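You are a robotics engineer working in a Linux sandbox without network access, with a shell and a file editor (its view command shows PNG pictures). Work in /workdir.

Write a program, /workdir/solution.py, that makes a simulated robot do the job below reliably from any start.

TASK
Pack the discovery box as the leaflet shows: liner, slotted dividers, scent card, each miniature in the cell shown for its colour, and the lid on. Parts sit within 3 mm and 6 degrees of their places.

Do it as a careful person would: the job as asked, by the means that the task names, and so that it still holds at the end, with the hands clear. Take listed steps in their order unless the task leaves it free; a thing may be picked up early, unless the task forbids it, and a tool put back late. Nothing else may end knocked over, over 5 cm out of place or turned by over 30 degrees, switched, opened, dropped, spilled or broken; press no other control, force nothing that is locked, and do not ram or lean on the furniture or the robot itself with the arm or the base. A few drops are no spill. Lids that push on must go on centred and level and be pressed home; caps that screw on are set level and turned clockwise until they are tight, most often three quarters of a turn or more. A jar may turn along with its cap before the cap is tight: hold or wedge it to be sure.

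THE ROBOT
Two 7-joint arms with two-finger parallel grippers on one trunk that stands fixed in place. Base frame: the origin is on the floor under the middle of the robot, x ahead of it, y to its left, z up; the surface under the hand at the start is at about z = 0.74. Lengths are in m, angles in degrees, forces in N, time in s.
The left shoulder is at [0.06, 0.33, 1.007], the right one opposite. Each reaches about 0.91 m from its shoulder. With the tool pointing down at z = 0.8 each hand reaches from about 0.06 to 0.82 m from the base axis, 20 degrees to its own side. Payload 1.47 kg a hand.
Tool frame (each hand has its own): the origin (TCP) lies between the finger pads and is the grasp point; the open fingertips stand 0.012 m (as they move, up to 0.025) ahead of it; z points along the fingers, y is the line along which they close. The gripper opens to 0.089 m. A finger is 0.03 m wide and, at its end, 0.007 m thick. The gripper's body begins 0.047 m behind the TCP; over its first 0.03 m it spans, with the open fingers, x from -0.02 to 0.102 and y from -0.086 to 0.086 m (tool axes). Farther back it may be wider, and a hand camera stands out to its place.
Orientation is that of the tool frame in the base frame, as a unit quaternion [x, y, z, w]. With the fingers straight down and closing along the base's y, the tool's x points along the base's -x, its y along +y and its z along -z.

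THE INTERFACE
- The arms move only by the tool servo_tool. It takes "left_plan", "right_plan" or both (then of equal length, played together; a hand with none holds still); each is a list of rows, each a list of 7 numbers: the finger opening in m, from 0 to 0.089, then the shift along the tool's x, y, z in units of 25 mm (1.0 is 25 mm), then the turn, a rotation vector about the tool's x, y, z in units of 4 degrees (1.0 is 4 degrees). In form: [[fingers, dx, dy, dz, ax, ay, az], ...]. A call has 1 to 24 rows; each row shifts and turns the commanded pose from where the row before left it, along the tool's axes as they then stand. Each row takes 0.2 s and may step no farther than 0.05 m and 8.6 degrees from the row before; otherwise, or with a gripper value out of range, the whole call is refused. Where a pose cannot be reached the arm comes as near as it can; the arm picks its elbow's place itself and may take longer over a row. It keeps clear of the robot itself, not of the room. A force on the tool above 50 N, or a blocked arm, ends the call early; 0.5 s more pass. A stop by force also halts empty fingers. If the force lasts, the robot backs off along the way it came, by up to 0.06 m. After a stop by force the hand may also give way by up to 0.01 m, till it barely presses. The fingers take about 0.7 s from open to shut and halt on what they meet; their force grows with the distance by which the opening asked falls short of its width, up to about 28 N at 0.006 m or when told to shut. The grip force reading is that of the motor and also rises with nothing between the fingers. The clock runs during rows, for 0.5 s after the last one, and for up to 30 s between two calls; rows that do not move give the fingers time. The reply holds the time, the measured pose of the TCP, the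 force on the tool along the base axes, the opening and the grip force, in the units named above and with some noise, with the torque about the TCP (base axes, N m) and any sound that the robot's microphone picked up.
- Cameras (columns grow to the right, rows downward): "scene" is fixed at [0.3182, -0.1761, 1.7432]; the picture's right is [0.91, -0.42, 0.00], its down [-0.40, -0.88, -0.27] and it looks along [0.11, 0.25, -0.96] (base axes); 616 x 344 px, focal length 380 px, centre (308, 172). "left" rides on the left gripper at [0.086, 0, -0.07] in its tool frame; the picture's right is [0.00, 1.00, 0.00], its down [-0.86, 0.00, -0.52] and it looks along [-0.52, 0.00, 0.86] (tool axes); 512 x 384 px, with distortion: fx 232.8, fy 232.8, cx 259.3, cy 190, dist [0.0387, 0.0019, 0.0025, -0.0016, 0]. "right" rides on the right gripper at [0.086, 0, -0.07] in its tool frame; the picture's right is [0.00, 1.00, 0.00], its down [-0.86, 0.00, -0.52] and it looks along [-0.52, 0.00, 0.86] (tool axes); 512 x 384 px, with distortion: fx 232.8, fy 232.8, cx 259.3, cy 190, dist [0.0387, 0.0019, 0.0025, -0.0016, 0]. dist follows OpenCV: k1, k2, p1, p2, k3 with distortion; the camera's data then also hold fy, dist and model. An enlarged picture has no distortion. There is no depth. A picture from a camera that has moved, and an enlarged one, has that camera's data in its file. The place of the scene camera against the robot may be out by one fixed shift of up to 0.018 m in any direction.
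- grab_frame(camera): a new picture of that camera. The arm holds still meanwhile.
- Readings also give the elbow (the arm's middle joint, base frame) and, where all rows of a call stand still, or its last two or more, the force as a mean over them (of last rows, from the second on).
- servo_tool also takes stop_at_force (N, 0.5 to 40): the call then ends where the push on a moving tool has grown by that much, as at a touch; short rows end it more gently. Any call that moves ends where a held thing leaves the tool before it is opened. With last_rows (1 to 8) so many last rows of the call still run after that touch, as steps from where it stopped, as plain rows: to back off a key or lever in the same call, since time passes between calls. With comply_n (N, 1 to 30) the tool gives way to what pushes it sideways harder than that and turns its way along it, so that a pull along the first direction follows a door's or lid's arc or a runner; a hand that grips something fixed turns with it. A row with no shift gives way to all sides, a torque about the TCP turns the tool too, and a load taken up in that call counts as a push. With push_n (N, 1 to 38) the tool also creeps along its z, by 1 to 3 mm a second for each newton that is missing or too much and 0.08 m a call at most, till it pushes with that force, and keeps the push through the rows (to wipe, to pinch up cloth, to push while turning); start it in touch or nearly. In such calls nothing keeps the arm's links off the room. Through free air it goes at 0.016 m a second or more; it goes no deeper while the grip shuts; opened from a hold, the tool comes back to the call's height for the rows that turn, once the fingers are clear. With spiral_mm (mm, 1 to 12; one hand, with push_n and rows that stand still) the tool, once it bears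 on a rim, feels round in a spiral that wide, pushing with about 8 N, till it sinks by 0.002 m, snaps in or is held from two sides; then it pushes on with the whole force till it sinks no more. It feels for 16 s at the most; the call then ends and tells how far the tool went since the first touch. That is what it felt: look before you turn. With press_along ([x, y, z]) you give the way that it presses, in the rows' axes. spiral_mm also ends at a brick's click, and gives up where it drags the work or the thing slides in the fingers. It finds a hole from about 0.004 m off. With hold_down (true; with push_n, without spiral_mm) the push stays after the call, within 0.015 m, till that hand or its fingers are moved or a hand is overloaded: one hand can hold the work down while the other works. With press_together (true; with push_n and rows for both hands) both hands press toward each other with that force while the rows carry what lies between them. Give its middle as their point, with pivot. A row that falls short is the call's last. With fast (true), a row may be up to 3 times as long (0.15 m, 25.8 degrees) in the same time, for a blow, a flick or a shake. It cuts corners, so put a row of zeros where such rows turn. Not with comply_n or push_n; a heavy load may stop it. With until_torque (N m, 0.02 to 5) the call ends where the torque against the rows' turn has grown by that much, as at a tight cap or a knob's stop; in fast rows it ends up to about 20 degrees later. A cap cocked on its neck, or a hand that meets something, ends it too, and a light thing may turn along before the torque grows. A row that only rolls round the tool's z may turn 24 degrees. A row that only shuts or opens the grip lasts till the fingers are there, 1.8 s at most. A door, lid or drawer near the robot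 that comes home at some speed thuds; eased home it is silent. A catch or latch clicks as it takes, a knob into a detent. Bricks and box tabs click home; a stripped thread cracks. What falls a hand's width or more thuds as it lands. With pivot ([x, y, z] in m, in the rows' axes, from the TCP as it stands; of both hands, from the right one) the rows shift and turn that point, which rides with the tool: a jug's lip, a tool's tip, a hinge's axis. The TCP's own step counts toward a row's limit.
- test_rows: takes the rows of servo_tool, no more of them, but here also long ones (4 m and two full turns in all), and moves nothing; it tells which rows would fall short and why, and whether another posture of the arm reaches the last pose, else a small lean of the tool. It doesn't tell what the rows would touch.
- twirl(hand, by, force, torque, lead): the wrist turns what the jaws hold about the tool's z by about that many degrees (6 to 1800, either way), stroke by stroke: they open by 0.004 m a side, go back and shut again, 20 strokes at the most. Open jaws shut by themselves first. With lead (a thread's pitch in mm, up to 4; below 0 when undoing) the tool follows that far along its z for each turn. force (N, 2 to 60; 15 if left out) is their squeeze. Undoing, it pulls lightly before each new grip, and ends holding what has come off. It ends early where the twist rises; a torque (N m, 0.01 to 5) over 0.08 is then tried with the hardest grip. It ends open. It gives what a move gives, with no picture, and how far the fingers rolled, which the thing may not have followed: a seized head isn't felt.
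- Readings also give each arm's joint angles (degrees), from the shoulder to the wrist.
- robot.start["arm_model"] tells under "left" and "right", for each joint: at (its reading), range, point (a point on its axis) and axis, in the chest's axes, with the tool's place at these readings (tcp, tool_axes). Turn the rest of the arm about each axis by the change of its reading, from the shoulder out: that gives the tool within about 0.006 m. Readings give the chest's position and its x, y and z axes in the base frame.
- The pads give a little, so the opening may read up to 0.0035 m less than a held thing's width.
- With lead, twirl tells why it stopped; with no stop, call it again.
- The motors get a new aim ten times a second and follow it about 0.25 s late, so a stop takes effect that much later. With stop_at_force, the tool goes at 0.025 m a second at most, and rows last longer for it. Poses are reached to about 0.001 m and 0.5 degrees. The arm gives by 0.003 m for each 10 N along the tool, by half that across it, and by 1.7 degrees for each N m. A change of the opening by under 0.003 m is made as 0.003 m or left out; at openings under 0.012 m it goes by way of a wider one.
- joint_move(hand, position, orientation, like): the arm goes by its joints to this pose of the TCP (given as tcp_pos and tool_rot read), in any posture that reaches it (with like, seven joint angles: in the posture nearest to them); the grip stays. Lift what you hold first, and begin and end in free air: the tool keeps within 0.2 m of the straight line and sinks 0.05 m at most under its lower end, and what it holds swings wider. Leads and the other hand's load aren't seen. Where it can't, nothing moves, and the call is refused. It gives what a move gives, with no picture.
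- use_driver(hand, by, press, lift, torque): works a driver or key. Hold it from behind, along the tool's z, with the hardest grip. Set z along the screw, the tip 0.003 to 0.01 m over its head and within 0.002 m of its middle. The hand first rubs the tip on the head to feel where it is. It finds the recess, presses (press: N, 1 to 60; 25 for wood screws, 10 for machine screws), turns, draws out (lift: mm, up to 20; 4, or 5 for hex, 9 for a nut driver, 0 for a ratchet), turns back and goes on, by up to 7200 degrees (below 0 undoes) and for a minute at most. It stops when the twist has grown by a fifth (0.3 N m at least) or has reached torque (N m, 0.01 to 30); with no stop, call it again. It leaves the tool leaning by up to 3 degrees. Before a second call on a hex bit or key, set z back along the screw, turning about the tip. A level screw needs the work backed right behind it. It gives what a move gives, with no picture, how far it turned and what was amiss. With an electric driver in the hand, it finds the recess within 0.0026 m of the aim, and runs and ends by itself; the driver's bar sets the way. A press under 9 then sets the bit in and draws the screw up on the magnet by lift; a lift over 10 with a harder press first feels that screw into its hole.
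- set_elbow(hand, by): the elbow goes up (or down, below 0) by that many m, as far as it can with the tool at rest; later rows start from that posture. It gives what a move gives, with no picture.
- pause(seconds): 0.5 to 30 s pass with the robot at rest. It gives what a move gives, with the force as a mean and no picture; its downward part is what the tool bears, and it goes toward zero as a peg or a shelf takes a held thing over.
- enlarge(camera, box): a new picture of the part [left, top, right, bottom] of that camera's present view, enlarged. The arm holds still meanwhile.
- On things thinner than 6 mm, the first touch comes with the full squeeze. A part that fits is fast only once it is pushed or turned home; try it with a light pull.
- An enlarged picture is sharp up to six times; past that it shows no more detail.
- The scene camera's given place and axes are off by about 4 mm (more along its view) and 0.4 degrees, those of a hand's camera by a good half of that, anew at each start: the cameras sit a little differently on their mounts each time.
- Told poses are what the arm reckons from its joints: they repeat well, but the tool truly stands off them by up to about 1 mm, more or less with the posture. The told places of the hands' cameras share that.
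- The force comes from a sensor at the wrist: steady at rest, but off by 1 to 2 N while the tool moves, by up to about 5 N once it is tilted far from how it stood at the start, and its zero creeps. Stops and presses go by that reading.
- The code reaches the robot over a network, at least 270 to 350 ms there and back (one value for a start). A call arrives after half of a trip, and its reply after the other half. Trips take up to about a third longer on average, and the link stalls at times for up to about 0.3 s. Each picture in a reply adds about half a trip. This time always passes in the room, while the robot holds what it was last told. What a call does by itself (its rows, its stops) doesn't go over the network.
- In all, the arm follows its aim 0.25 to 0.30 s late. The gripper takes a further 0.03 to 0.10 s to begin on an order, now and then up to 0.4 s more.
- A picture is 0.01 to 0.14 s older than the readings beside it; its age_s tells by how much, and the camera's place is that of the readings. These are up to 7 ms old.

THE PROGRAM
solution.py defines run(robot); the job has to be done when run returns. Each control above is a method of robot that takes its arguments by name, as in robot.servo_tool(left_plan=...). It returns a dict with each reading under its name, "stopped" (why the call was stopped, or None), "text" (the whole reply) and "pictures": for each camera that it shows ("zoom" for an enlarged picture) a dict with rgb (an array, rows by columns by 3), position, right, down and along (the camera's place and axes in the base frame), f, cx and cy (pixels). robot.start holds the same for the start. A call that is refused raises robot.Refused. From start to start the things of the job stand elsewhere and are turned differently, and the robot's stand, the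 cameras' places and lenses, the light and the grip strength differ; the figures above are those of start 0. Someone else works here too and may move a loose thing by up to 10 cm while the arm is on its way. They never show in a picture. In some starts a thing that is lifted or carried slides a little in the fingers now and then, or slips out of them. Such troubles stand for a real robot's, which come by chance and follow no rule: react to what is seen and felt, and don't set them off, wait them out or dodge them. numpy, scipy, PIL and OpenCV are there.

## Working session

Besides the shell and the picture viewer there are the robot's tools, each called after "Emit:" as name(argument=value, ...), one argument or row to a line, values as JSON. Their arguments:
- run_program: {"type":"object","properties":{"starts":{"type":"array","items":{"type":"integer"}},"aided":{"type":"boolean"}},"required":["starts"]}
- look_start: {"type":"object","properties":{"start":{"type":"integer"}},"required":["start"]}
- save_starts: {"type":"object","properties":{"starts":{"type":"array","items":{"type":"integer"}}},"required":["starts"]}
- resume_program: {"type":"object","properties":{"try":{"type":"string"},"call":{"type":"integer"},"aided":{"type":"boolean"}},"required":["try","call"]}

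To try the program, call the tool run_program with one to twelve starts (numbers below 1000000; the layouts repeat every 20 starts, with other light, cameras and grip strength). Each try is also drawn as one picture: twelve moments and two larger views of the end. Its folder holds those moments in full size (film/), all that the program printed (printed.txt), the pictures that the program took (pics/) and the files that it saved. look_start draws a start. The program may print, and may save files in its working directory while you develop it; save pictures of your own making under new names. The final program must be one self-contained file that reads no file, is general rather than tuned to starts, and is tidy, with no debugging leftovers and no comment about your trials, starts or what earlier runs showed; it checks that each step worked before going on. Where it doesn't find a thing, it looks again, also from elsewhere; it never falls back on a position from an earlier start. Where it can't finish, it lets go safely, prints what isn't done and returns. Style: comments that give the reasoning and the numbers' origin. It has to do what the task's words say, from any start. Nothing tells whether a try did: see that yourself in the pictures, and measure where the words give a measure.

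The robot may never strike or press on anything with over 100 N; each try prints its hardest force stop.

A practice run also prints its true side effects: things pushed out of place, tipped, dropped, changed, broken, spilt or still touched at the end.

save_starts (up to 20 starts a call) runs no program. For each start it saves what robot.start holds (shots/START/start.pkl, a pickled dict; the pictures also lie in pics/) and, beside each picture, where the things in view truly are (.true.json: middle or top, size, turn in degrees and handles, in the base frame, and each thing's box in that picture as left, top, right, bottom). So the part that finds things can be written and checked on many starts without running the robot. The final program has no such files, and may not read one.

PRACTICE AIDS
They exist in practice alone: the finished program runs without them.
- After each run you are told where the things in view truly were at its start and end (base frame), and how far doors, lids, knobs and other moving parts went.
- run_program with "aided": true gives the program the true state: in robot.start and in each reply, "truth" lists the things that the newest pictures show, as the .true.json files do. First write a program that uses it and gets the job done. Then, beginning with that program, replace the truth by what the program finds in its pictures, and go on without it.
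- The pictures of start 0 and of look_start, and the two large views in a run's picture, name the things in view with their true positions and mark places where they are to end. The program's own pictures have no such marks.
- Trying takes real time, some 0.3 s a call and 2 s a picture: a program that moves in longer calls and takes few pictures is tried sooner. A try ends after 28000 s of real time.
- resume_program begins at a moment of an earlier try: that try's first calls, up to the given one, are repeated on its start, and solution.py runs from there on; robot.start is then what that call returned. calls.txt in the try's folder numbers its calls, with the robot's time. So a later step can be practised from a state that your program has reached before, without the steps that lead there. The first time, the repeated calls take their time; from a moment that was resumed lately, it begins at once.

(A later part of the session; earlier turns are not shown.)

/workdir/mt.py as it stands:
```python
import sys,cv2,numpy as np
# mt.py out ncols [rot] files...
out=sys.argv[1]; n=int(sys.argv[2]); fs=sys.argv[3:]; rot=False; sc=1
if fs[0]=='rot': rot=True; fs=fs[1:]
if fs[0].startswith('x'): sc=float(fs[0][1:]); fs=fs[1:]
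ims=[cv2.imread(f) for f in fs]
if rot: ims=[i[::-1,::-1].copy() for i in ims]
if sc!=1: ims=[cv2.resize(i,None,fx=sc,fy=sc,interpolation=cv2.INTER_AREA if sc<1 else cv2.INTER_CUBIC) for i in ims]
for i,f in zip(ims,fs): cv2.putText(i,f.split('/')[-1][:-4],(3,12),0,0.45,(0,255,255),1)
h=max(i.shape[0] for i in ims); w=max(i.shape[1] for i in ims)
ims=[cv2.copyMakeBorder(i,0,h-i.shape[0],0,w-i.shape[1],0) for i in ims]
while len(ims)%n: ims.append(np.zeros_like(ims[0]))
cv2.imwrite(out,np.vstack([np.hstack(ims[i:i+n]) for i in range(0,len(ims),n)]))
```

Emit:
run_program(
  starts=[800,802,803,804,805,806,808,809,813,814,815,819],
  aided=true,
)

```text
start 800: the program ran to its end; ended at 627 s after 239 calls; force stops 0; side effects: none; picture: runs/041_start800/film.png
truly, at the start (base frame, m): discovery box middle [0.648, 0.092, 0.757], turned -172.0 degrees; grooved liner middle [0.612, 0.28, 0.76], turned -10.0 degrees; black divider middle [0.363, 0.309, 0.77], turned -104.0 degrees; yellow divider middle [0.421, 0.294, 0.77], turned -104.0 degrees; black divider middle [0.392, 0.302, 0.77], turned -104.0 degrees; yellow divider middle [0.45, 0.287, 0.77], turned -104.0 degrees; scent card middle [0.479, 0.28, 0.773], turned -104.0 degrees; red miniature middle [0.516, 0.017, 0.77], turned 99.0 degrees; orange miniature middle [0.541, -0.157, 0.768], turned -18.0 degrees; yellow miniature middle [0.485, -0.199, 0.768], turned -111.0 degrees; green miniature middle [0.592, -0.338, 0.768], turned 66.0 degrees; teal miniature middle [0.721, -0.145, 0.768], turned 131.0 degrees; blue miniature middle [0.534, -0.074, 0.768], turned -143.0 degrees; purple miniature middle [0.48, -0.317, 0.768], turned -172.0 degrees; pink miniature middle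 [0.531, 0.112, 0.77], turned 87.0 degrees; white miniature middle [0.431, -0.247, 0.768], turned 133.0 degrees
truly, at the end (base frame, m): discovery box middle [0.649, 0.09, 0.757], turned -172.0 degrees; grooved liner middle [0.65, 0.089, 0.766], turned 8.0 degrees; black divider middle [0.648, 0.102, 0.764], turned -172.0 degrees; yellow divider middle [0.666, 0.088, 0.763], turned 98.0 degrees; black divider middle [0.652, 0.07, 0.764], turned -172.0 degrees; yellow divider middle [0.633, 0.084, 0.764], turned 98.0 degrees; scent card middle [0.56, 0.213, 0.741], turned -127.0 degrees; red miniature middle [0.516, 0.017, 0.77], turned 99.0 degrees; orange miniature middle [0.541, -0.157, 0.768], turned -18.0 degrees; yellow miniature middle [0.485, -0.199, 0.768], turned -111.0 degrees; green miniature middle [0.592, -0.338, 0.768], turned 66.0 degrees; teal miniature middle [0.721, -0.145, 0.768], turned 131.0 degrees; blue miniature middle [0.534, -0.074, 0.768], turned -143.0 degrees; purple miniature middle [0.48, -0.317, 0.768], turned -172.0 degrees; pink miniature middle [0.531, 0.112, 0.77], turned 87.0 degrees; white miniature middle [0.431, -0.247, 0.768], turned 133.0 degrees
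Trouble: the scent card slipped out of the fingers.
card given up the scent card lies flat and cannot be pushed to an edge
The box is packed and closed.

start 802: the program ran to its end; ended at 829 s after 275 calls; force stops 0; side effects: none; picture: runs/041_start802/film.png
truly, at the start (base frame, m): discovery box middle [0.672, 0.069, 0.757], turned -47.0 degrees; grooved liner middle [0.681, 0.294, 0.76], turned 178.0 degrees; black divider middle [0.387, 0.3, 0.77], turned -94.0 degrees; yellow divider middle [0.447, 0.297, 0.77], turned -94.0 degrees; black divider middle [0.417, 0.298, 0.77], turned -94.0 degrees; yellow divider middle [0.477, 0.295, 0.77], turned -94.0 degrees; scent card middle [0.507, 0.293, 0.773], turned -94.0 degrees; red miniature middle [0.881, -0.165, 0.768], turned -71.0 degrees; orange miniature middle [0.403, -0.234, 0.768], turned -30.0 degrees; yellow miniature middle [0.462, -0.003, 0.768], turned -49.0 degrees; green miniature middle [0.678, -0.338, 0.768], turned 115.0 degrees; teal miniature middle [0.456, -0.142, 0.768], turned -1.0 degrees; blue miniature middle [0.576, -0.359, 0.768], turned 50.0 degrees; purple miniature middle [0.648, -0.136, 0.768], turned -104.0 degrees; pink miniature middle [0.403, -0.122, 0.768], turned -165.0 degrees; white miniature middle [0.562, -0.265, 0.768], turned -18.0 degrees
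truly, at the end (base frame, m): discovery box middle [0.672, 0.069, 0.757], turned -47.0 degrees; grooved liner middle [0.67, 0.069, 0.766], turned 133.0 degrees; black divider middle [0.661, 0.06, 0.764], turned -47.0 degrees; yellow divider middle [0.662, 0.083, 0.764], turned 43.0 degrees; black divider middle [0.685, 0.082, 0.764], turned -46.0 degrees; yellow divider middle [0.684, 0.059, 0.764], turned 43.0 degrees; scent card middle [0.602, 0.02, 0.758], turned -47.0 degrees; red miniature middle [0.881, -0.165, 0.768], turned -71.0 degrees; orange miniature middle [0.403, -0.234, 0.768], turned -30.0 degrees; yellow miniature middle [0.462, -0.003, 0.768], turned -49.0 degrees; green miniature middle [0.678, -0.338, 0.768], turned 115.0 degrees; teal miniature middle [0.456, -0.142, 0.768], turned -1.0 degrees; blue miniature middle [0.576, -0.359, 0.768], turned 50.0 degrees; purple miniature middle [0.648, -0.136, 0.768], turned -104.0 degrees; pink miniature middle [0.403, -0.122, 0.768], turned -165.0 degrees; white miniature middle [0.562, -0.265, 0.768], turned -18.0 degrees
Trouble: the scent card slipped out of the fingers.
Trouble: the fingers met something above the scent card.
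Trouble: the fingers met something above the scent card.
Trouble: the fingers met something above the scent card.
Trouble: the fingers met something above the scent card.
Trouble: the fingers met something above the scent card.
Trouble: the fingers met something above the scent card.
Trouble: the fingers met something above the scent card.
card given up the scent card could not be packed
The box is packed and closed.

start 803: the program ran to its end; ended at 675 s after 238 calls; force stops 0; side effects: none; picture: runs/041_start803/film.png
truly, at the start (base frame, m): discovery box middle [0.572, -0.037, 0.757], turned 138.0 degrees; grooved liner middle [0.668, 0.187, 0.76], turned -140.0 degrees; black divider middle [0.402, 0.175, 0.77], turned -109.0 degrees; yellow divider middle [0.459, 0.156, 0.77], turned -109.0 degrees; black divider middle [0.43, 0.165, 0.77], turned -109.0 degrees; yellow divider middle [0.487, 0.146, 0.77], turned -109.0 degrees; scent card middle [0.516, 0.136, 0.773], turned -109.0 degrees; red miniature middle [0.422, -0.176, 0.768], turned -175.0 degrees; orange miniature middle [0.731, -0.235, 0.768], turned -120.0 degrees; yellow miniature middle [0.628, -0.172, 0.768], turned 116.0 degrees; green miniature middle [0.725, -0.141, 0.768], turned -12.0 degrees; teal miniature middle [0.496, -0.179, 0.768], turned 16.0 degrees; blue miniature middle [0.717, -0.043, 0.768], turned 46.0 degrees; purple miniature middle [0.451, 0.003, 0.768], turned -41.0 degrees; pink miniature middle [0.624, -0.391, 0.768], turned 115.0 degrees; white miniature middle [0.498, -0.424, 0.768], turned 65.0 degrees
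truly, at the end (base frame, m): discovery box middle [0.572, -0.037, 0.757], turned 138.0 degrees; grooved liner middle [0.572, -0.036, 0.766], turned -43.0 degrees; black divider middle [0.581, -0.026, 0.764], turned -43.0 degrees; yellow divider middle [0.582, -0.049, 0.764], turned 47.0 degrees; black divider middle [0.559, -0.051, 0.764], turned -43.0 degrees; yellow divider middle [0.557, -0.027, 0.764], turned 47.0 degrees; scent card middle [0.635, 0.064, 0.742], turned -26.0 degrees; red miniature middle [0.422, -0.176, 0.768], turned -175.0 degrees; orange miniature middle [0.731, -0.235, 0.768], turned -120.0 degrees; yellow miniature middle [0.628, -0.172, 0.768], turned 116.0 degrees; green miniature middle [0.725, -0.141, 0.768], turned -12.0 degrees; teal miniature middle [0.496, -0.179, 0.768], turned 16.0 degrees; blue miniature middle [0.717, -0.043, 0.768], turned 46.0 degrees; purple miniature middle [0.451, 0.003, 0.768], turned -41.0 degrees; pink miniature middle [0.624, -0.391, 0.768], turned 115.0 degrees; white miniature middle [0.498, -0.424, 0.768], turned 65.0 degrees
Trouble: the scent card slipped out of the fingers.
card given up the scent card lies flat and cannot be pushed to an edge
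The box is packed and closed.

start 804: the program ran to its end; ended at 688 s after 245 calls; force stops 0; side effects: none; picture: runs/041_start804/film.png
truly, at the start (base frame, m): discovery box middle [0.539, 0.045, 0.757], turned 169.0 degrees; grooved liner middle [0.651, 0.252, 0.76], turned 175.0 degrees; black divider middle [0.397, 0.238, 0.77], turned -77.0 degrees; yellow divider middle [0.455, 0.252, 0.77], turned -77.0 degrees; black divider middle [0.426, 0.245, 0.77], turned -77.0 degrees; yellow divider middle [0.484, 0.259, 0.77], turned -77.0 degrees; scent card middle [0.514, 0.265, 0.773], turned -77.0 degrees; red miniature middle [0.663, -0.308, 0.768], turned -174.0 degrees; orange miniature middle [0.441, -0.105, 0.769], turned -42.0 degrees; yellow miniature middle [0.37, -0.087, 0.768], turned -114.0 degrees; green miniature middle [0.474, -0.213, 0.768], turned -113.0 degrees; teal miniature middle [0.585, -0.365, 0.768], turned -100.0 degrees; blue miniature middle [0.827, -0.319, 0.768], turned 74.0 degrees; purple miniature middle [0.364, 0.042, 0.768], turned -35.0 degrees; pink miniature middle [0.623, -0.169, 0.768], turned 41.0 degrees; white miniature middle [0.533, -0.19, 0.768], turned -148.0 degrees
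truly, at the end (base frame, m): discovery box middle [0.541, 0.046, 0.757], turned 169.0 degrees; grooved liner middle [0.541, 0.046, 0.766], turned -11.0 degrees; black divider middle [0.544, 0.06, 0.764], turned -11.0 degrees; yellow divider middle [0.557, 0.041, 0.764], turned -101.0 degrees; black divider middle [0.537, 0.028, 0.764], turned -11.0 degrees; yellow divider middle [0.525, 0.047, 0.764], turned -101.0 degrees; scent card middle [0.524, 0.149, 0.741], turned -19.0 degrees; red miniature middle [0.663, -0.308, 0.768], turned -174.0 degrees; orange miniature middle [0.441, -0.105, 0.769], turned -42.0 degrees; yellow miniature middle [0.37, -0.087, 0.768], turned -114.0 degrees; green miniature middle [0.474, -0.213, 0.768], turned -113.0 degrees; teal miniature middle [0.585, -0.365, 0.768], turned -100.0 degrees; blue miniature middle [0.827, -0.319, 0.768], turned 74.0 degrees; purple miniature middle [0.364, 0.042, 0.768], turned -35.0 degrees; pink miniature middle [0.623, -0.169, 0.768], turned 41.0 degrees; white miniature middle [0.533, -0.19, 0.768], turned -148.0 degrees
Trouble: the fingers met something above the liner.
Trouble: the scent card slipped out of the fingers.
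card given up the scent card lies flat and cannot be pushed to an edge
The box is packed and closed.

start 805: the program ran to its end; ended at 1917 s after 609 calls; force stops 0; side effects: none; picture: runs/041_start805/film.png
truly, at the start (base frame, m): discovery box middle [0.58, 0.019, 0.757], turned 0.0 degrees; grooved liner middle [0.629, 0.227, 0.761], turned 48.0 degrees; black divider middle [0.364, 0.312, 0.77], turned -99.0 degrees; yellow divider middle [0.424, 0.302, 0.77], turned -99.0 degrees; black divider middle [0.394, 0.307, 0.77], turned -99.0 degrees; yellow divider middle [0.453, 0.298, 0.77], turned -99.0 degrees; scent card middle [0.483, 0.293, 0.773], turned -99.0 degrees; red miniature middle [0.643, -0.112, 0.768], turned 61.0 degrees; orange miniature middle [0.575, -0.302, 0.768], turned 151.0 degrees; yellow miniature middle [0.374, 0.0, 0.768], turned 83.0 degrees; green miniature middle [0.708, 0.087, 0.768], turned -135.0 degrees; teal miniature middle [0.509, -0.202, 0.768], turned 170.0 degrees; blue miniature middle [0.567, -0.359, 0.768], turned 44.0 degrees; purple miniature middle [0.503, 0.146, 0.77], turned -46.0 degrees; pink miniature middle [0.388, -0.062, 0.768], turned 5.0 degrees; white miniature middle [0.484, -0.03, 0.77], turned 8.0 degrees
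truly, at the end (base frame, m): discovery box middle [0.58, 0.019, 0.757], turned 0.0 degrees; grooved liner middle [0.58, 0.02, 0.766], turned 0.0 degrees; black divider middle [0.58, 0.033, 0.764], turned 180.0 degrees; yellow divider middle [0.596, 0.016, 0.764], turned 90.0 degrees; black divider middle [0.58, 0.0, 0.764], turned 0.0 degrees; yellow divider middle [0.563, 0.017, 0.764], turned 90.0 degrees; scent card middle [0.314, 0.154, 0.741], turned -4.0 degrees; red miniature middle [0.643, -0.112, 0.768], turned 61.0 degrees; orange miniature middle [0.575, -0.302, 0.768], turned 151.0 degrees; yellow miniature middle [0.374, 0.0, 0.768], turned 83.0 degrees; green miniature middle [0.708, 0.087, 0.768], turned -135.0 degrees; teal miniature middle [0.509, -0.202, 0.768], turned 170.0 degrees; blue miniature middle [0.567, -0.359, 0.768], turned 44.0 degrees; purple miniature middle [0.573, 0.287, 0.768], turned -30.0 degrees; pink miniature middle [0.388, -0.062, 0.768], turned 5.0 degrees; white miniature middle [0.484, -0.03, 0.77], turned 8.0 degrees
Trouble: the leaflet could not be read.
Trouble: the leaflet could not be read.
Trouble: the scent card slipped out of the fingers.
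Trouble: the scent card has not gone where it was pushed.
Trouble: the fingers did not get under the scent card.
Trouble: the fingers did not get under the scent card.
Trouble: the fingers did not get under the scent card.
Trouble: the fingers did not get under the scent card.
card given up the scent card is out of reach
The box is packed and closed.

start 806: the program ran to its end; ended at 1158 s after 360 calls; force stops 0; side effects: none; picture: runs/041_start806/film.png
truly, at the start (base frame, m): discovery box middle [0.594, 0.088, 0.757], turned 90.0 degrees; grooved liner middle [0.636, 0.358, 0.76], turned -3.0 degrees; black divider middle [0.394, 0.328, 0.77], turned -81.0 degrees; yellow divider middle [0.454, 0.338, 0.77], turned -81.0 degrees; black divider middle [0.424, 0.333, 0.77], turned -81.0 degrees; yellow divider middle [0.483, 0.342, 0.77], turned -81.0 degrees; scent card middle [0.513, 0.347, 0.773], turned -81.0 degrees; red miniature middle [0.677, -0.201, 0.768], turned -3.0 degrees; orange miniature middle [0.769, -0.263, 0.768], turned -139.0 degrees; yellow miniature middle [0.654, -0.07, 0.768], turned 9.0 degrees; green miniature middle [0.601, -0.106, 0.768], turned -23.0 degrees; teal miniature middle [0.885, -0.141, 0.768], turned -30.0 degrees; blue miniature middle [0.406, 0.095, 0.768], turned -27.0 degrees; purple miniature middle [0.585, -0.263, 0.768], turned 150.0 degrees; pink miniature middle [0.414, 0.188, 0.768], turned 159.0 degrees; white miniature middle [0.42, 0.01, 0.768], turned -176.0 degrees
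truly, at the end (base frame, m): discovery box middle [0.595, 0.087, 0.757], turned 91.0 degrees; grooved liner middle [0.595, 0.086, 0.766], turned 91.0 degrees; black divider middle [0.582, 0.086, 0.764], turned -89.0 degrees; yellow divider middle [0.598, 0.103, 0.764], turned 1.0 degrees; black divider middle [0.615, 0.087, 0.764], turned -89.0 degrees; yellow divider middle [0.599, 0.07, 0.764], turned 1.0 degrees; scent card middle [0.498, 0.186, 0.742], turned -97.0 degrees; red miniature middle [0.677, -0.201, 0.768], turned -3.0 degrees; orange miniature middle [0.769, -0.263, 0.768], turned -139.0 degrees; yellow miniature middle [0.654, -0.07, 0.768], turned 9.0 degrees; green miniature middle [0.601, -0.106, 0.768], turned -23.0 degrees; teal miniature middle [0.885, -0.141, 0.768], turned -30.0 degrees; blue miniature middle [0.406, 0.095, 0.768], turned -27.0 degrees; purple miniature middle [0.585, -0.263, 0.768], turned 150.0 degrees; pink miniature middle [0.414, 0.188, 0.768], turned 159.0 degrees; white miniature middle [0.42, 0.01, 0.768], turned -176.0 degrees
Trouble: the scent card slipped out of the fingers.
Trouble: the fingers missed the scent card.
card given up the scent card was not found
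The box is packed and closed.

start 808: the program ran to its end; ended at 727 s after 258 calls; force stops 0; side effects: none; picture: runs/041_start808/film.png
truly, at the start (base frame, m): discovery box middle [0.609, 0.033, 0.757], turned 144.0 degrees; grooved liner middle [0.59, 0.209, 0.76], turned 151.0 degrees; black divider middle [0.336, 0.203, 0.77], turned -93.0 degrees; yellow divider middle [0.396, 0.2, 0.77], turned -93.0 degrees; black divider middle [0.366, 0.202, 0.77], turned -93.0 degrees; yellow divider middle [0.426, 0.198, 0.77], turned -93.0 degrees; scent card middle [0.456, 0.197, 0.773], turned -93.0 degrees; red miniature middle [0.599, -0.225, 0.768], turned 83.0 degrees; orange miniature middle [0.613, -0.145, 0.77], turned 7.0 degrees; yellow miniature middle [0.382, -0.171, 0.768], turned 147.0 degrees; green miniature middle [0.342, -0.007, 0.768], turned 33.0 degrees; teal miniature middle [0.646, -0.333, 0.768], turned 27.0 degrees; blue miniature middle [0.522, -0.182, 0.768], turned 41.0 degrees; purple miniature middle [0.488, 0.036, 0.77], turned 26.0 degrees; pink miniature middle [0.467, -0.075, 0.77], turned 120.0 degrees; white miniature middle [0.568, -0.345, 0.768], turned -71.0 degrees
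truly, at the end (base frame, m): discovery box middle [0.61, 0.034, 0.757], turned 144.0 degrees; grooved liner middle [0.611, 0.033, 0.766], turned -36.0 degrees; black divider middle [0.618, 0.044, 0.764], turned -35.0 degrees; yellow divider middle [0.623, 0.022, 0.764], turned 54.0 degrees; black divider middle [0.599, 0.018, 0.764], turned -35.0 degrees; yellow divider middle [0.596, 0.041, 0.764], turned 54.0 degrees; scent card middle [0.647, 0.12, 0.741], turned -35.0 degrees; red miniature middle [0.599, -0.225, 0.768], turned 83.0 degrees; orange miniature middle [0.613, -0.145, 0.77], turned 7.0 degrees; yellow miniature middle [0.382, -0.171, 0.768], turned 147.0 degrees; green miniature middle [0.342, -0.007, 0.768], turned 33.0 degrees; teal miniature middle [0.646, -0.333, 0.768], turned 27.0 degrees; blue miniature middle [0.522, -0.182, 0.768], turned 41.0 degrees; purple miniature middle [0.488, 0.036, 0.77], turned 26.0 degrees; pink miniature middle [0.467, -0.075, 0.77], turned 120.0 degrees; white miniature middle [0.568, -0.345, 0.768], turned -71.0 degrees
Trouble: the scent card slipped out of the fingers.
Trouble: the fingers met something above the scent card.
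Trouble: the fingers met something above the scent card.
card given up the scent card lies flat and cannot be pushed to an edge
The box is packed and closed.

start 809: the program ran to its end; ended at 701 s after 253 calls; force stops 0; side effects: set card on the floor; picture: runs/041_start809/film.png
truly, at the start (base frame, m): discovery box middle [0.663, 0.004, 0.757], turned -27.0 degrees; grooved liner middle [0.654, 0.281, 0.76], turned 134.0 degrees; black divider middle [0.389, 0.233, 0.77], turned -89.0 degrees; yellow divider middle [0.449, 0.234, 0.77], turned -89.0 degrees; black divider middle [0.419, 0.233, 0.77], turned -89.0 degrees; yellow divider middle [0.479, 0.234, 0.77], turned -89.0 degrees; scent card middle [0.509, 0.235, 0.773], turned -89.0 degrees; red miniature middle [0.569, 0.138, 0.77], turned 3.0 degrees; orange miniature middle [0.582, -0.354, 0.768], turned 149.0 degrees; yellow miniature middle [0.686, -0.132, 0.768], turned -7.0 degrees; green miniature middle [0.729, 0.141, 0.768], turned -165.0 degrees; teal miniature middle [0.459, -0.039, 0.768], turned 139.0 degrees; blue miniature middle [0.475, -0.259, 0.768], turned -23.0 degrees; purple miniature middle [0.428, 0.103, 0.768], turned 82.0 degrees; pink miniature middle [0.707, -0.279, 0.768], turned 63.0 degrees; white miniature middle [0.545, -0.057, 0.769], turned -175.0 degrees
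truly, at the end (base frame, m): discovery box middle [0.665, 0.005, 0.757], turned -27.0 degrees; grooved liner middle [0.665, 0.004, 0.766], turned -26.0 degrees; black divider middle [0.671, 0.017, 0.764], turned -26.0 degrees; black divider middle [0.656, -0.013, 0.764], turned -26.0 degrees; scent card middle [0.254, -0.433, 0.001], turned -1.0 degrees; red miniature middle [0.569, 0.138, 0.77], turned 3.0 degrees; orange miniature middle [0.582, -0.354, 0.768], turned 149.0 degrees; yellow miniature middle [0.686, -0.132, 0.768], turned -7.0 degrees; green miniature middle [0.729, 0.141, 0.768], turned -165.0 degrees; teal miniature middle [0.459, -0.039, 0.768], turned 139.0 degrees; blue miniature middle [0.475, -0.259, 0.768], turned -23.0 degrees; purple miniature middle [0.428, 0.103, 0.768], turned 82.0 degrees; pink miniature middle [0.707, -0.279, 0.768], turned 63.0 degrees; white miniature middle [0.545, -0.057, 0.769], turned -175.0 degrees; ribboned lid middle [0.665, 0.005, 0.801], turned 154.0 degrees; tube connector middle [0.42, 0.493, 0.746], turned 0.0 degrees
Trouble: the scent card slipped out of the fingers.
Trouble: the seat of the scent card is out of this hand's reach.
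Trouble: the seat of the scent card is out of this hand's reach.
Trouble: the seat of the scent card is out of this hand's reach.
Trouble: the seat of the scent card is out of this hand's reach.
Trouble: the seat of the scent card is out of this hand's reach.
Trouble: the seat of the scent card is out of this hand's reach.
Trouble: the seat of the scent card is out of this hand's reach.
card given up the scent card could not be packed
The box is packed and closed.

start 813: the program ran to its end; ended at 1779 s after 597 calls; force stops 0; side effects: none; picture: runs/041_start813/film.png
truly, at the start (base frame, m): discovery box middle [0.518, -0.03, 0.757], turned -24.0 degrees; grooved liner middle [0.559, 0.255, 0.76], turned -72.0 degrees; black divider middle [0.316, 0.278, 0.77], turned -100.0 degrees; yellow divider middle [0.375, 0.268, 0.77], turned -100.0 degrees; black divider middle [0.346, 0.273, 0.77], turned -100.0 degrees; yellow divider middle [0.405, 0.262, 0.77], turned -100.0 degrees; scent card middle [0.434, 0.257, 0.773], turned -100.0 degrees; red miniature middle [0.505, -0.29, 0.768], turned 73.0 degrees; orange miniature middle [0.356, -0.344, 0.768], turned -53.0 degrees; yellow miniature middle [0.396, 0.009, 0.769], turned 41.0 degrees; green miniature middle [0.657, 0.128, 0.768], turned -62.0 degrees; teal miniature middle [0.586, -0.282, 0.768], turned -104.0 degrees; blue miniature middle [0.581, -0.42, 0.768], turned 151.0 degrees; purple miniature middle [0.407, 0.084, 0.77], turned 75.0 degrees; pink miniature middle [0.675, -0.296, 0.768], turned -24.0 degrees; white miniature middle [0.546, -0.195, 0.768], turned -168.0 degrees
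truly, at the end (base frame, m): discovery box middle [0.518, -0.03, 0.757], turned -24.0 degrees; grooved liner middle [0.519, -0.031, 0.766], turned -24.0 degrees; black divider middle [0.525, -0.019, 0.764], turned -24.0 degrees; yellow divider middle [0.533, -0.04, 0.764], turned -114.0 degrees; black divider middle [0.512, -0.049, 0.764], turned -24.0 degrees; yellow divider middle [0.503, -0.028, 0.764], turned -114.0 degrees; scent card middle [0.541, 0.016, 0.775], turned 156.0 degrees; red miniature middle [0.505, -0.29, 0.768], turned 73.0 degrees; orange miniature middle [0.356, -0.344, 0.768], turned -53.0 degrees; yellow miniature middle [0.335, -0.098, 0.768], turned 30.0 degrees; green miniature middle [0.529, 0.294, 0.768], turned -59.0 degrees; teal miniature middle [0.586, -0.282, 0.768], turned -104.0 degrees; blue miniature middle [0.581, -0.42, 0.768], turned 151.0 degrees; purple miniature middle [0.319, -0.022, 0.768], turned 91.0 degrees; pink miniature middle [0.675, -0.296, 0.768], turned -24.0 degrees; white miniature middle [0.546, -0.195, 0.768], turned -168.0 degrees
Trouble: the scent card slipped out of the fingers.
Trouble: the scent card has not gone where it was pushed.
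Trouble: the scent card has not gone where it was pushed.
Trouble: the scent card slipped out of the fingers.
The box is packed and closed.

start 814: the program ran to its end; ended at 722 s after 272 calls; force stops 0; side effects: none; picture: runs/041_start814/film.png
truly, at the start (base frame, m): discovery box middle [0.539, 0.049, 0.757], turned -120.0 degrees; grooved liner middle [0.618, 0.267, 0.76], turned 82.0 degrees; black divider middle [0.392, 0.276, 0.77], turned -117.0 degrees; yellow divider middle [0.445, 0.249, 0.77], turned -117.0 degrees; black divider middle [0.419, 0.263, 0.77], turned -117.0 degrees; yellow divider middle [0.472, 0.235, 0.77], turned -117.0 degrees; scent card middle [0.499, 0.222, 0.773], turned -117.0 degrees; red miniature middle [0.583, -0.123, 0.768], turned -63.0 degrees; orange miniature middle [0.496, -0.209, 0.768], turned -19.0 degrees; yellow miniature middle [0.373, 0.12, 0.768], turned -54.0 degrees; green miniature middle [0.561, -0.178, 0.768], turned -173.0 degrees; teal miniature middle [0.343, -0.282, 0.768], turned 34.0 degrees; blue miniature middle [0.712, -0.269, 0.768], turned 157.0 degrees; purple miniature middle [0.341, 0.052, 0.768], turned 64.0 degrees; pink miniature middle [0.615, -0.196, 0.768], turned 76.0 degrees; white miniature middle [0.66, -0.396, 0.768], turned -156.0 degrees
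truly, at the end (base frame, m): discovery box middle [0.539, 0.049, 0.757], turned -120.0 degrees; grooved liner middle [0.538, 0.048, 0.766], turned 60.0 degrees; black divider middle [0.526, 0.055, 0.764], turned -120.0 degrees; yellow divider middle [0.549, 0.061, 0.764], turned 150.0 degrees; black divider middle [0.555, 0.038, 0.764], turned 60.0 degrees; yellow divider middle [0.532, 0.032, 0.764], turned 150.0 degrees; scent card middle [0.492, 0.074, 0.775], turned 60.0 degrees; red miniature middle [0.583, -0.123, 0.768], turned -63.0 degrees; orange miniature middle [0.496, -0.209, 0.768], turned -19.0 degrees; yellow miniature middle [0.373, 0.12, 0.768], turned -54.0 degrees; green miniature middle [0.561, -0.178, 0.768], turned -173.0 degrees; teal miniature middle [0.343, -0.282, 0.768], turned 34.0 degrees; blue miniature middle [0.712, -0.269, 0.768], turned 157.0 degrees; purple miniature middle [0.341, 0.052, 0.768], turned 64.0 degrees; pink miniature middle [0.615, -0.196, 0.768], turned 76.0 degrees; white miniature middle [0.66, -0.396, 0.768], turned -156.0 degrees
Trouble: the liner slipped out of the fingers.
Trouble: the scent card slipped out of the fingers.
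The box is packed and closed.

start 815: the program ran to its end; ended at 320 s after 88 calls; force stops 0; side effects: none; picture: runs/041_start815/film.png
truly, at the start (base frame, m): discovery box middle [0.534, -0.142, 0.757], turned 158.0 degrees; grooved liner middle [0.692, 0.238, 0.76], turned 95.0 degrees; black divider middle [0.369, 0.231, 0.77], turned -96.0 degrees; yellow divider middle [0.429, 0.225, 0.77], turned -96.0 degrees; black divider middle [0.399, 0.228, 0.77], turned -96.0 degrees; yellow divider middle [0.459, 0.221, 0.77], turned -96.0 degrees; scent card middle [0.488, 0.218, 0.773], turned -96.0 degrees; red miniature middle [0.485, 0.035, 0.77], turned 132.0 degrees; orange miniature middle [0.567, -0.474, 0.768], turned 99.0 degrees; yellow miniature middle [0.574, -0.292, 0.768], turned 63.0 degrees; green miniature middle [0.543, -0.409, 0.768], turned 82.0 degrees; teal miniature middle [0.332, -0.06, 0.768], turned 117.0 degrees; blue miniature middle [0.356, -0.134, 0.768], turned -27.0 degrees; purple miniature middle [0.468, -0.321, 0.768], turned 76.0 degrees; pink miniature middle [0.385, 0.087, 0.768], turned 169.0 degrees; white miniature middle [0.744, -0.352, 0.768], turned 144.0 degrees
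truly, at the end (base frame, m): discovery box middle [0.534, -0.142, 0.757], turned 158.0 degrees; grooved liner middle [0.757, 0.221, 0.76], turned 93.0 degrees; black divider middle [0.369, 0.231, 0.77], turned -96.0 degrees; yellow divider middle [0.429, 0.225, 0.77], turned -96.0 degrees; black divider middle [0.399, 0.228, 0.77], turned -96.0 degrees; yellow divider middle [0.459, 0.221, 0.77], turned -96.0 degrees; scent card middle [0.488, 0.218, 0.773], turned -96.0 degrees; red miniature middle [0.485, 0.035, 0.77], turned 132.0 degrees; orange miniature middle [0.567, -0.474, 0.768], turned 99.0 degrees; yellow miniature middle [0.574, -0.292, 0.768], turned 63.0 degrees; green miniature middle [0.543, -0.409, 0.768], turned 82.0 degrees; teal miniature middle [0.332, -0.06, 0.768], turned 117.0 degrees; blue miniature middle [0.356, -0.134, 0.768], turned -27.0 degrees; purple miniature middle [0.468, -0.321, 0.768], turned 76.0 degrees; pink miniature middle [0.385, 0.087, 0.768], turned 169.0 degrees; white miniature middle [0.744, -0.352, 0.768], turned 144.0 degrees
Trouble: the fingers missed the liner.
Not done: the liner is out of reach. Not packed: liner, first black divider, second black divider, first yellow divider, second yellow divider, scent card, red miniature, orange miniature, yellow miniature, green miniature, teal miniature, blue miniature, purple miniature, pink miniature, white miniature, lid.

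start 819: the program ran to its end; ended at 664 s after 247 calls; force stops 0; side effects: none; picture: runs/041_start819/film.png
truly, at the start (base frame, m): discovery box middle [0.377, 0.122, 0.757], turned 130.0 degrees; grooved liner middle [0.605, 0.323, 0.76], turned 132.0 degrees; black divider middle [0.338, 0.302, 0.77], turned -78.0 degrees; yellow divider middle [0.397, 0.315, 0.77], turned -78.0 degrees; black divider middle [0.368, 0.309, 0.77], turned -78.0 degrees; yellow divider middle [0.426, 0.321, 0.77], turned -78.0 degrees; scent card middle [0.455, 0.328, 0.773], turned -78.0 degrees; red miniature middle [0.346, -0.099, 0.768], turned 49.0 degrees; orange miniature middle [0.569, -0.107, 0.768], turned 34.0 degrees; yellow miniature middle [0.45, -0.136, 0.768], turned -24.0 degrees; green miniature middle [0.648, -0.053, 0.768], turned 41.0 degrees; teal miniature middle [0.509, -0.131, 0.768], turned -66.0 degrees; blue miniature middle [0.717, -0.274, 0.768], turned 139.0 degrees; purple miniature middle [0.581, 0.13, 0.77], turned 13.0 degrees; pink miniature middle [0.557, -0.207, 0.768], turned -105.0 degrees; white miniature middle [0.539, 0.068, 0.77], turned 173.0 degrees
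truly, at the end (base frame, m): discovery box middle [0.378, 0.122, 0.756], turned 130.0 degrees; grooved liner middle [0.377, 0.12, 0.765], turned -50.0 degrees; black divider middle [0.388, 0.129, 0.764], turned -50.0 degrees; yellow divider middle [0.386, 0.106, 0.764], turned 40.0 degrees; black divider middle [0.363, 0.108, 0.763], turned -50.0 degrees; yellow divider middle [0.364, 0.131, 0.763], turned 40.0 degrees; scent card middle [0.417, 0.153, 0.775], turned 130.0 degrees; red miniature middle [0.346, -0.099, 0.768], turned 49.0 degrees; orange miniature middle [0.569, -0.107, 0.768], turned 34.0 degrees; yellow miniature middle [0.45, -0.136, 0.768], turned -24.0 degrees; green miniature middle [0.648, -0.053, 0.768], turned 41.0 degrees; teal miniature middle [0.509, -0.131, 0.768], turned -66.0 degrees; blue miniature middle [0.717, -0.274, 0.768], turned 139.0 degrees; purple miniature middle [0.581, 0.13, 0.77], turned 13.0 degrees; pink miniature middle [0.557, -0.207, 0.768], turned -105.0 degrees; white miniature middle [0.539, 0.068, 0.77], turned 173.0 degrees
Trouble: the scent card slipped out of the fingers.
The box is packed and closed.
```

```bash
cd /workdir && tail -14 runs/041_start815/log.txt | cut -c1-220; echo; grep -n -A16 "^read_leaflet" runs/041_start805/log.txt | grep -v -E "spot|calibrate" | head -24 | cut -c1-200; ls runs/041_start805/fits | head -12
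```

```text
   spot Liner  1.01 [695.2 239.3 740.0 yaw 94.7 tilt 0.0]
   fit005 Liner m=1.00 n=214 [695.1 238.9 740.9 yaw 94.8 tilt 0.1] d=[-0.37, 0.08, -0.09, -0.06, 0.08, 0.08] 
   plan left span 6.0 tool [746.4 243.3 787.6 yaw -85.2 tilt 0.1] effort 2.4 place None 0s
pick left liner  c64 j=[33, 51, -48, 64, 36, 79, 20] [716.2 252.6 912.2 yaw -150.1 tilt 0.3]
   feel l 835>788 short=0.0 err=[0.2, -0.1, -1.1] dF=[-0.6, 0.1, -0.1] dQ=[-0.1, -0.03, -0.01] gap=15.2 c66
>> Trouble: the fingers missed the liner.
locate_fallen liner  c69
examine_fallen liner   c69
   loose006 Liner m=1.00 n=218 [760.2 222.4 740.7 yaw 93.4 tilt 0.3] d=[0.0, 0.0, 0.0, -0.0, 0.0, -0.0] merit 0.98 mid [757. 222. 761.] slots 0.00
   joint_move [-14.2, -39.3, -0.3, 135.4, -0.1, 84.1, -14.5] [0.3302, 0.4001, 1.0604] c80
   loose007 Liner m=1.00 n=218 [759.4 222.1 740.4 yaw 93.3 tilt 0.3] d=[0.0, 0.0, 0.0, 0.0, 0.0, 0.0] merit 0.99 mid [756. 222. 760.] slots 0.00
   TRUE [([0.757, 0.221, 0.76], 93.0, 0)]
>> Not done: the liner is out of reach. Not packed: liner, first black divider, second black divider, first yellow divider, second yellow divider, scent card, red miniature, orange miniature, yellow miniature, green mini
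real 300s cpu 52s

16:read_leaflet c17
17-   fit001 Leaflet m=0.96 n=106 [763.8 63.2 743.1 yaw -85.7 tilt 0.1] d=[-1.99, -9.48, 2.12, -0.11, -0.02, 0.29] 
18-   fit002 Leaflet m=0.66 n=106 [761.7 62.3 740.3 yaw -85.8 tilt 0.0] d=[-1.3, -11.89, -0.67, 0.03, -0.02, 0.2] 
19-   joint_move [-14.3, -39.4, -0.3, 135.6, -0.1, 83.9, -14.7] [0.3298, -0.4001, 1.0601] c24
20-   fit003 Leaflet m=0.58 n=106 [776.8 63.7 740.8 yaw -85.7 tilt 0.0] d=[-1.64, 3.47, -0.16, -0.01, -0.01, 0.33] 
21-   fit004 Leaflet m=0.66 n=106 [763.3 62.8 740.6 yaw -85.7 tilt 0.0] d=[-1.7, -10.14, -0.33, 0.03, -0.03, 0.25] 
22->> Trouble: the leaflet could not be read.
23:read_leaflet c29
24-   fit005 Leaflet m=0.96 n=106 [764.4 63.2 743.3 yaw -85.8 tilt 0.1] d=[-1.92, -9.05, 2.27, -0.11, -0.02, 0.19] 
25-   fit006 Leaflet m=0.66 n=106 [761.9 62.2 740.3 yaw -85.8 tilt 0.0] d=[-1.13, -11.78, -0.63, 0.03, -0.02, 0.19] 
26-   fit007 Leaflet m=0.60 n=106 [776.9 63.6 740.9 yaw -85.7 tilt 0.0] d=[-1.55, 3.53, -0.08, -0.0, -0.01, 0.31] 
27-   fit008 Leaflet m=0.70 n=106 [761.0 63.3 739.6 yaw -86.0 tilt 0.1] d=[-2.24, -12.72, -1.39, -0.1, -0.01, 0.02] 
28->> Trouble: the leaflet could not be read.
29:read_leaflet c41
30-   fit009 Leaflet m=0.74 n=106 [775.6 62.4 740.4 yaw -85.8 tilt 0.0] d=[-0.39, 1.98, -0.58, -0.0, -0.03, 0.17] 
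32-locate lid  c44
34-   fit010 Lid m=0.99 n=259 [399.5 -243.3 742.6 yaw 87.8 tilt 0.4] d=[0.3, -3.03, 1.64, -0.37, -0.03, -0.18] 
35-   joint_move [-14.3, -39.4, -0.2, 135.6, -0.1, 83.8, -14.5] [0.3304, -0.4, 1.0597] c60
36-   mount 5 ([0.73, 2.01, 3.77], '[395.7 -244.1 740.8 yaw 87.8 tilt 0.0]')
38-locate liner  c62
40-   fit011 Liner m=1.00 n=226 [632.6 224.9 738.5 yaw 47.7 tilt 1.3] d=[0.35, 0.22, -2.48, -1.25, -0.22, 1.65] 
41-   mount 5 ([-0.07, 1.72, -1.71], '[631.9 224.6 741.0 yaw 47.7 tilt 0.0]')
42-locate box  c76
43-   joint_move [-13.2, -39.4, -0.9, 135.5, -0.6, 84.0, -14.0] [0.3303, 0.3999, 1.0604] c78
001_Leaflet.jpg
001_Leaflet.pkl
002_Leaflet.jpg
002_Leaflet.pkl
003_Leaflet.jpg
003_Leaflet.pkl
004_Leaflet.jpg
004_Leaflet.pkl
005_Leaflet.jpg
005_Leaflet.pkl
006_Leaflet.jpg
006_Leaflet.pkl
```

```bash
cd /workdir && python3 mt.py v/a.png 3 runs/041_start805/fits/00{1,2,3,4,8,9}_Leaflet.jpg; grep -h "Leaflet m=" runs/0[23]*/log.txt runs/041*/log.txt | awk '{print $3}' | sort | uniq -c | tr '\n' ' '; echo; for f in runs/0[23]*/log.txt runs/041*/log.txt; do n=$(grep -c "Leaflet m=" $f); [ $n -gt 1 ] && echo $f $n; done
```

```text
      1 m=0.54       1 m=0.58       1 m=0.60       7 m=0.66       1 m=0.70       1 m=0.74       2 m=0.86       1 m=0.88      30 m=0.96      65 m=1.00 
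runs/023_start316/log.txt 2
runs/023_start319/log.txt 3
runs/026_start504/log.txt 2
runs/026_start517/log.txt 2
runs/026_start519/log.txt 2
runs/027_start600/log.txt 3
runs/027_start603/log.txt 6
runs/027_start612/log.txt 2
runs/027_start615/log.txt 2
runs/028_start600/log.txt 3
runs/028_start603/log.txt 6
runs/028_start612/log.txt 2
runs/028_start615/log.txt 2
runs/029_start600/log.txt 3
runs/029_start615/log.txt 2
runs/030_start600/log.txt 3
runs/030_start611/log.txt 2
runs/030_start615/log.txt 2
runs/041_start803/log.txt 3
runs/041_start805/log.txt 9
```

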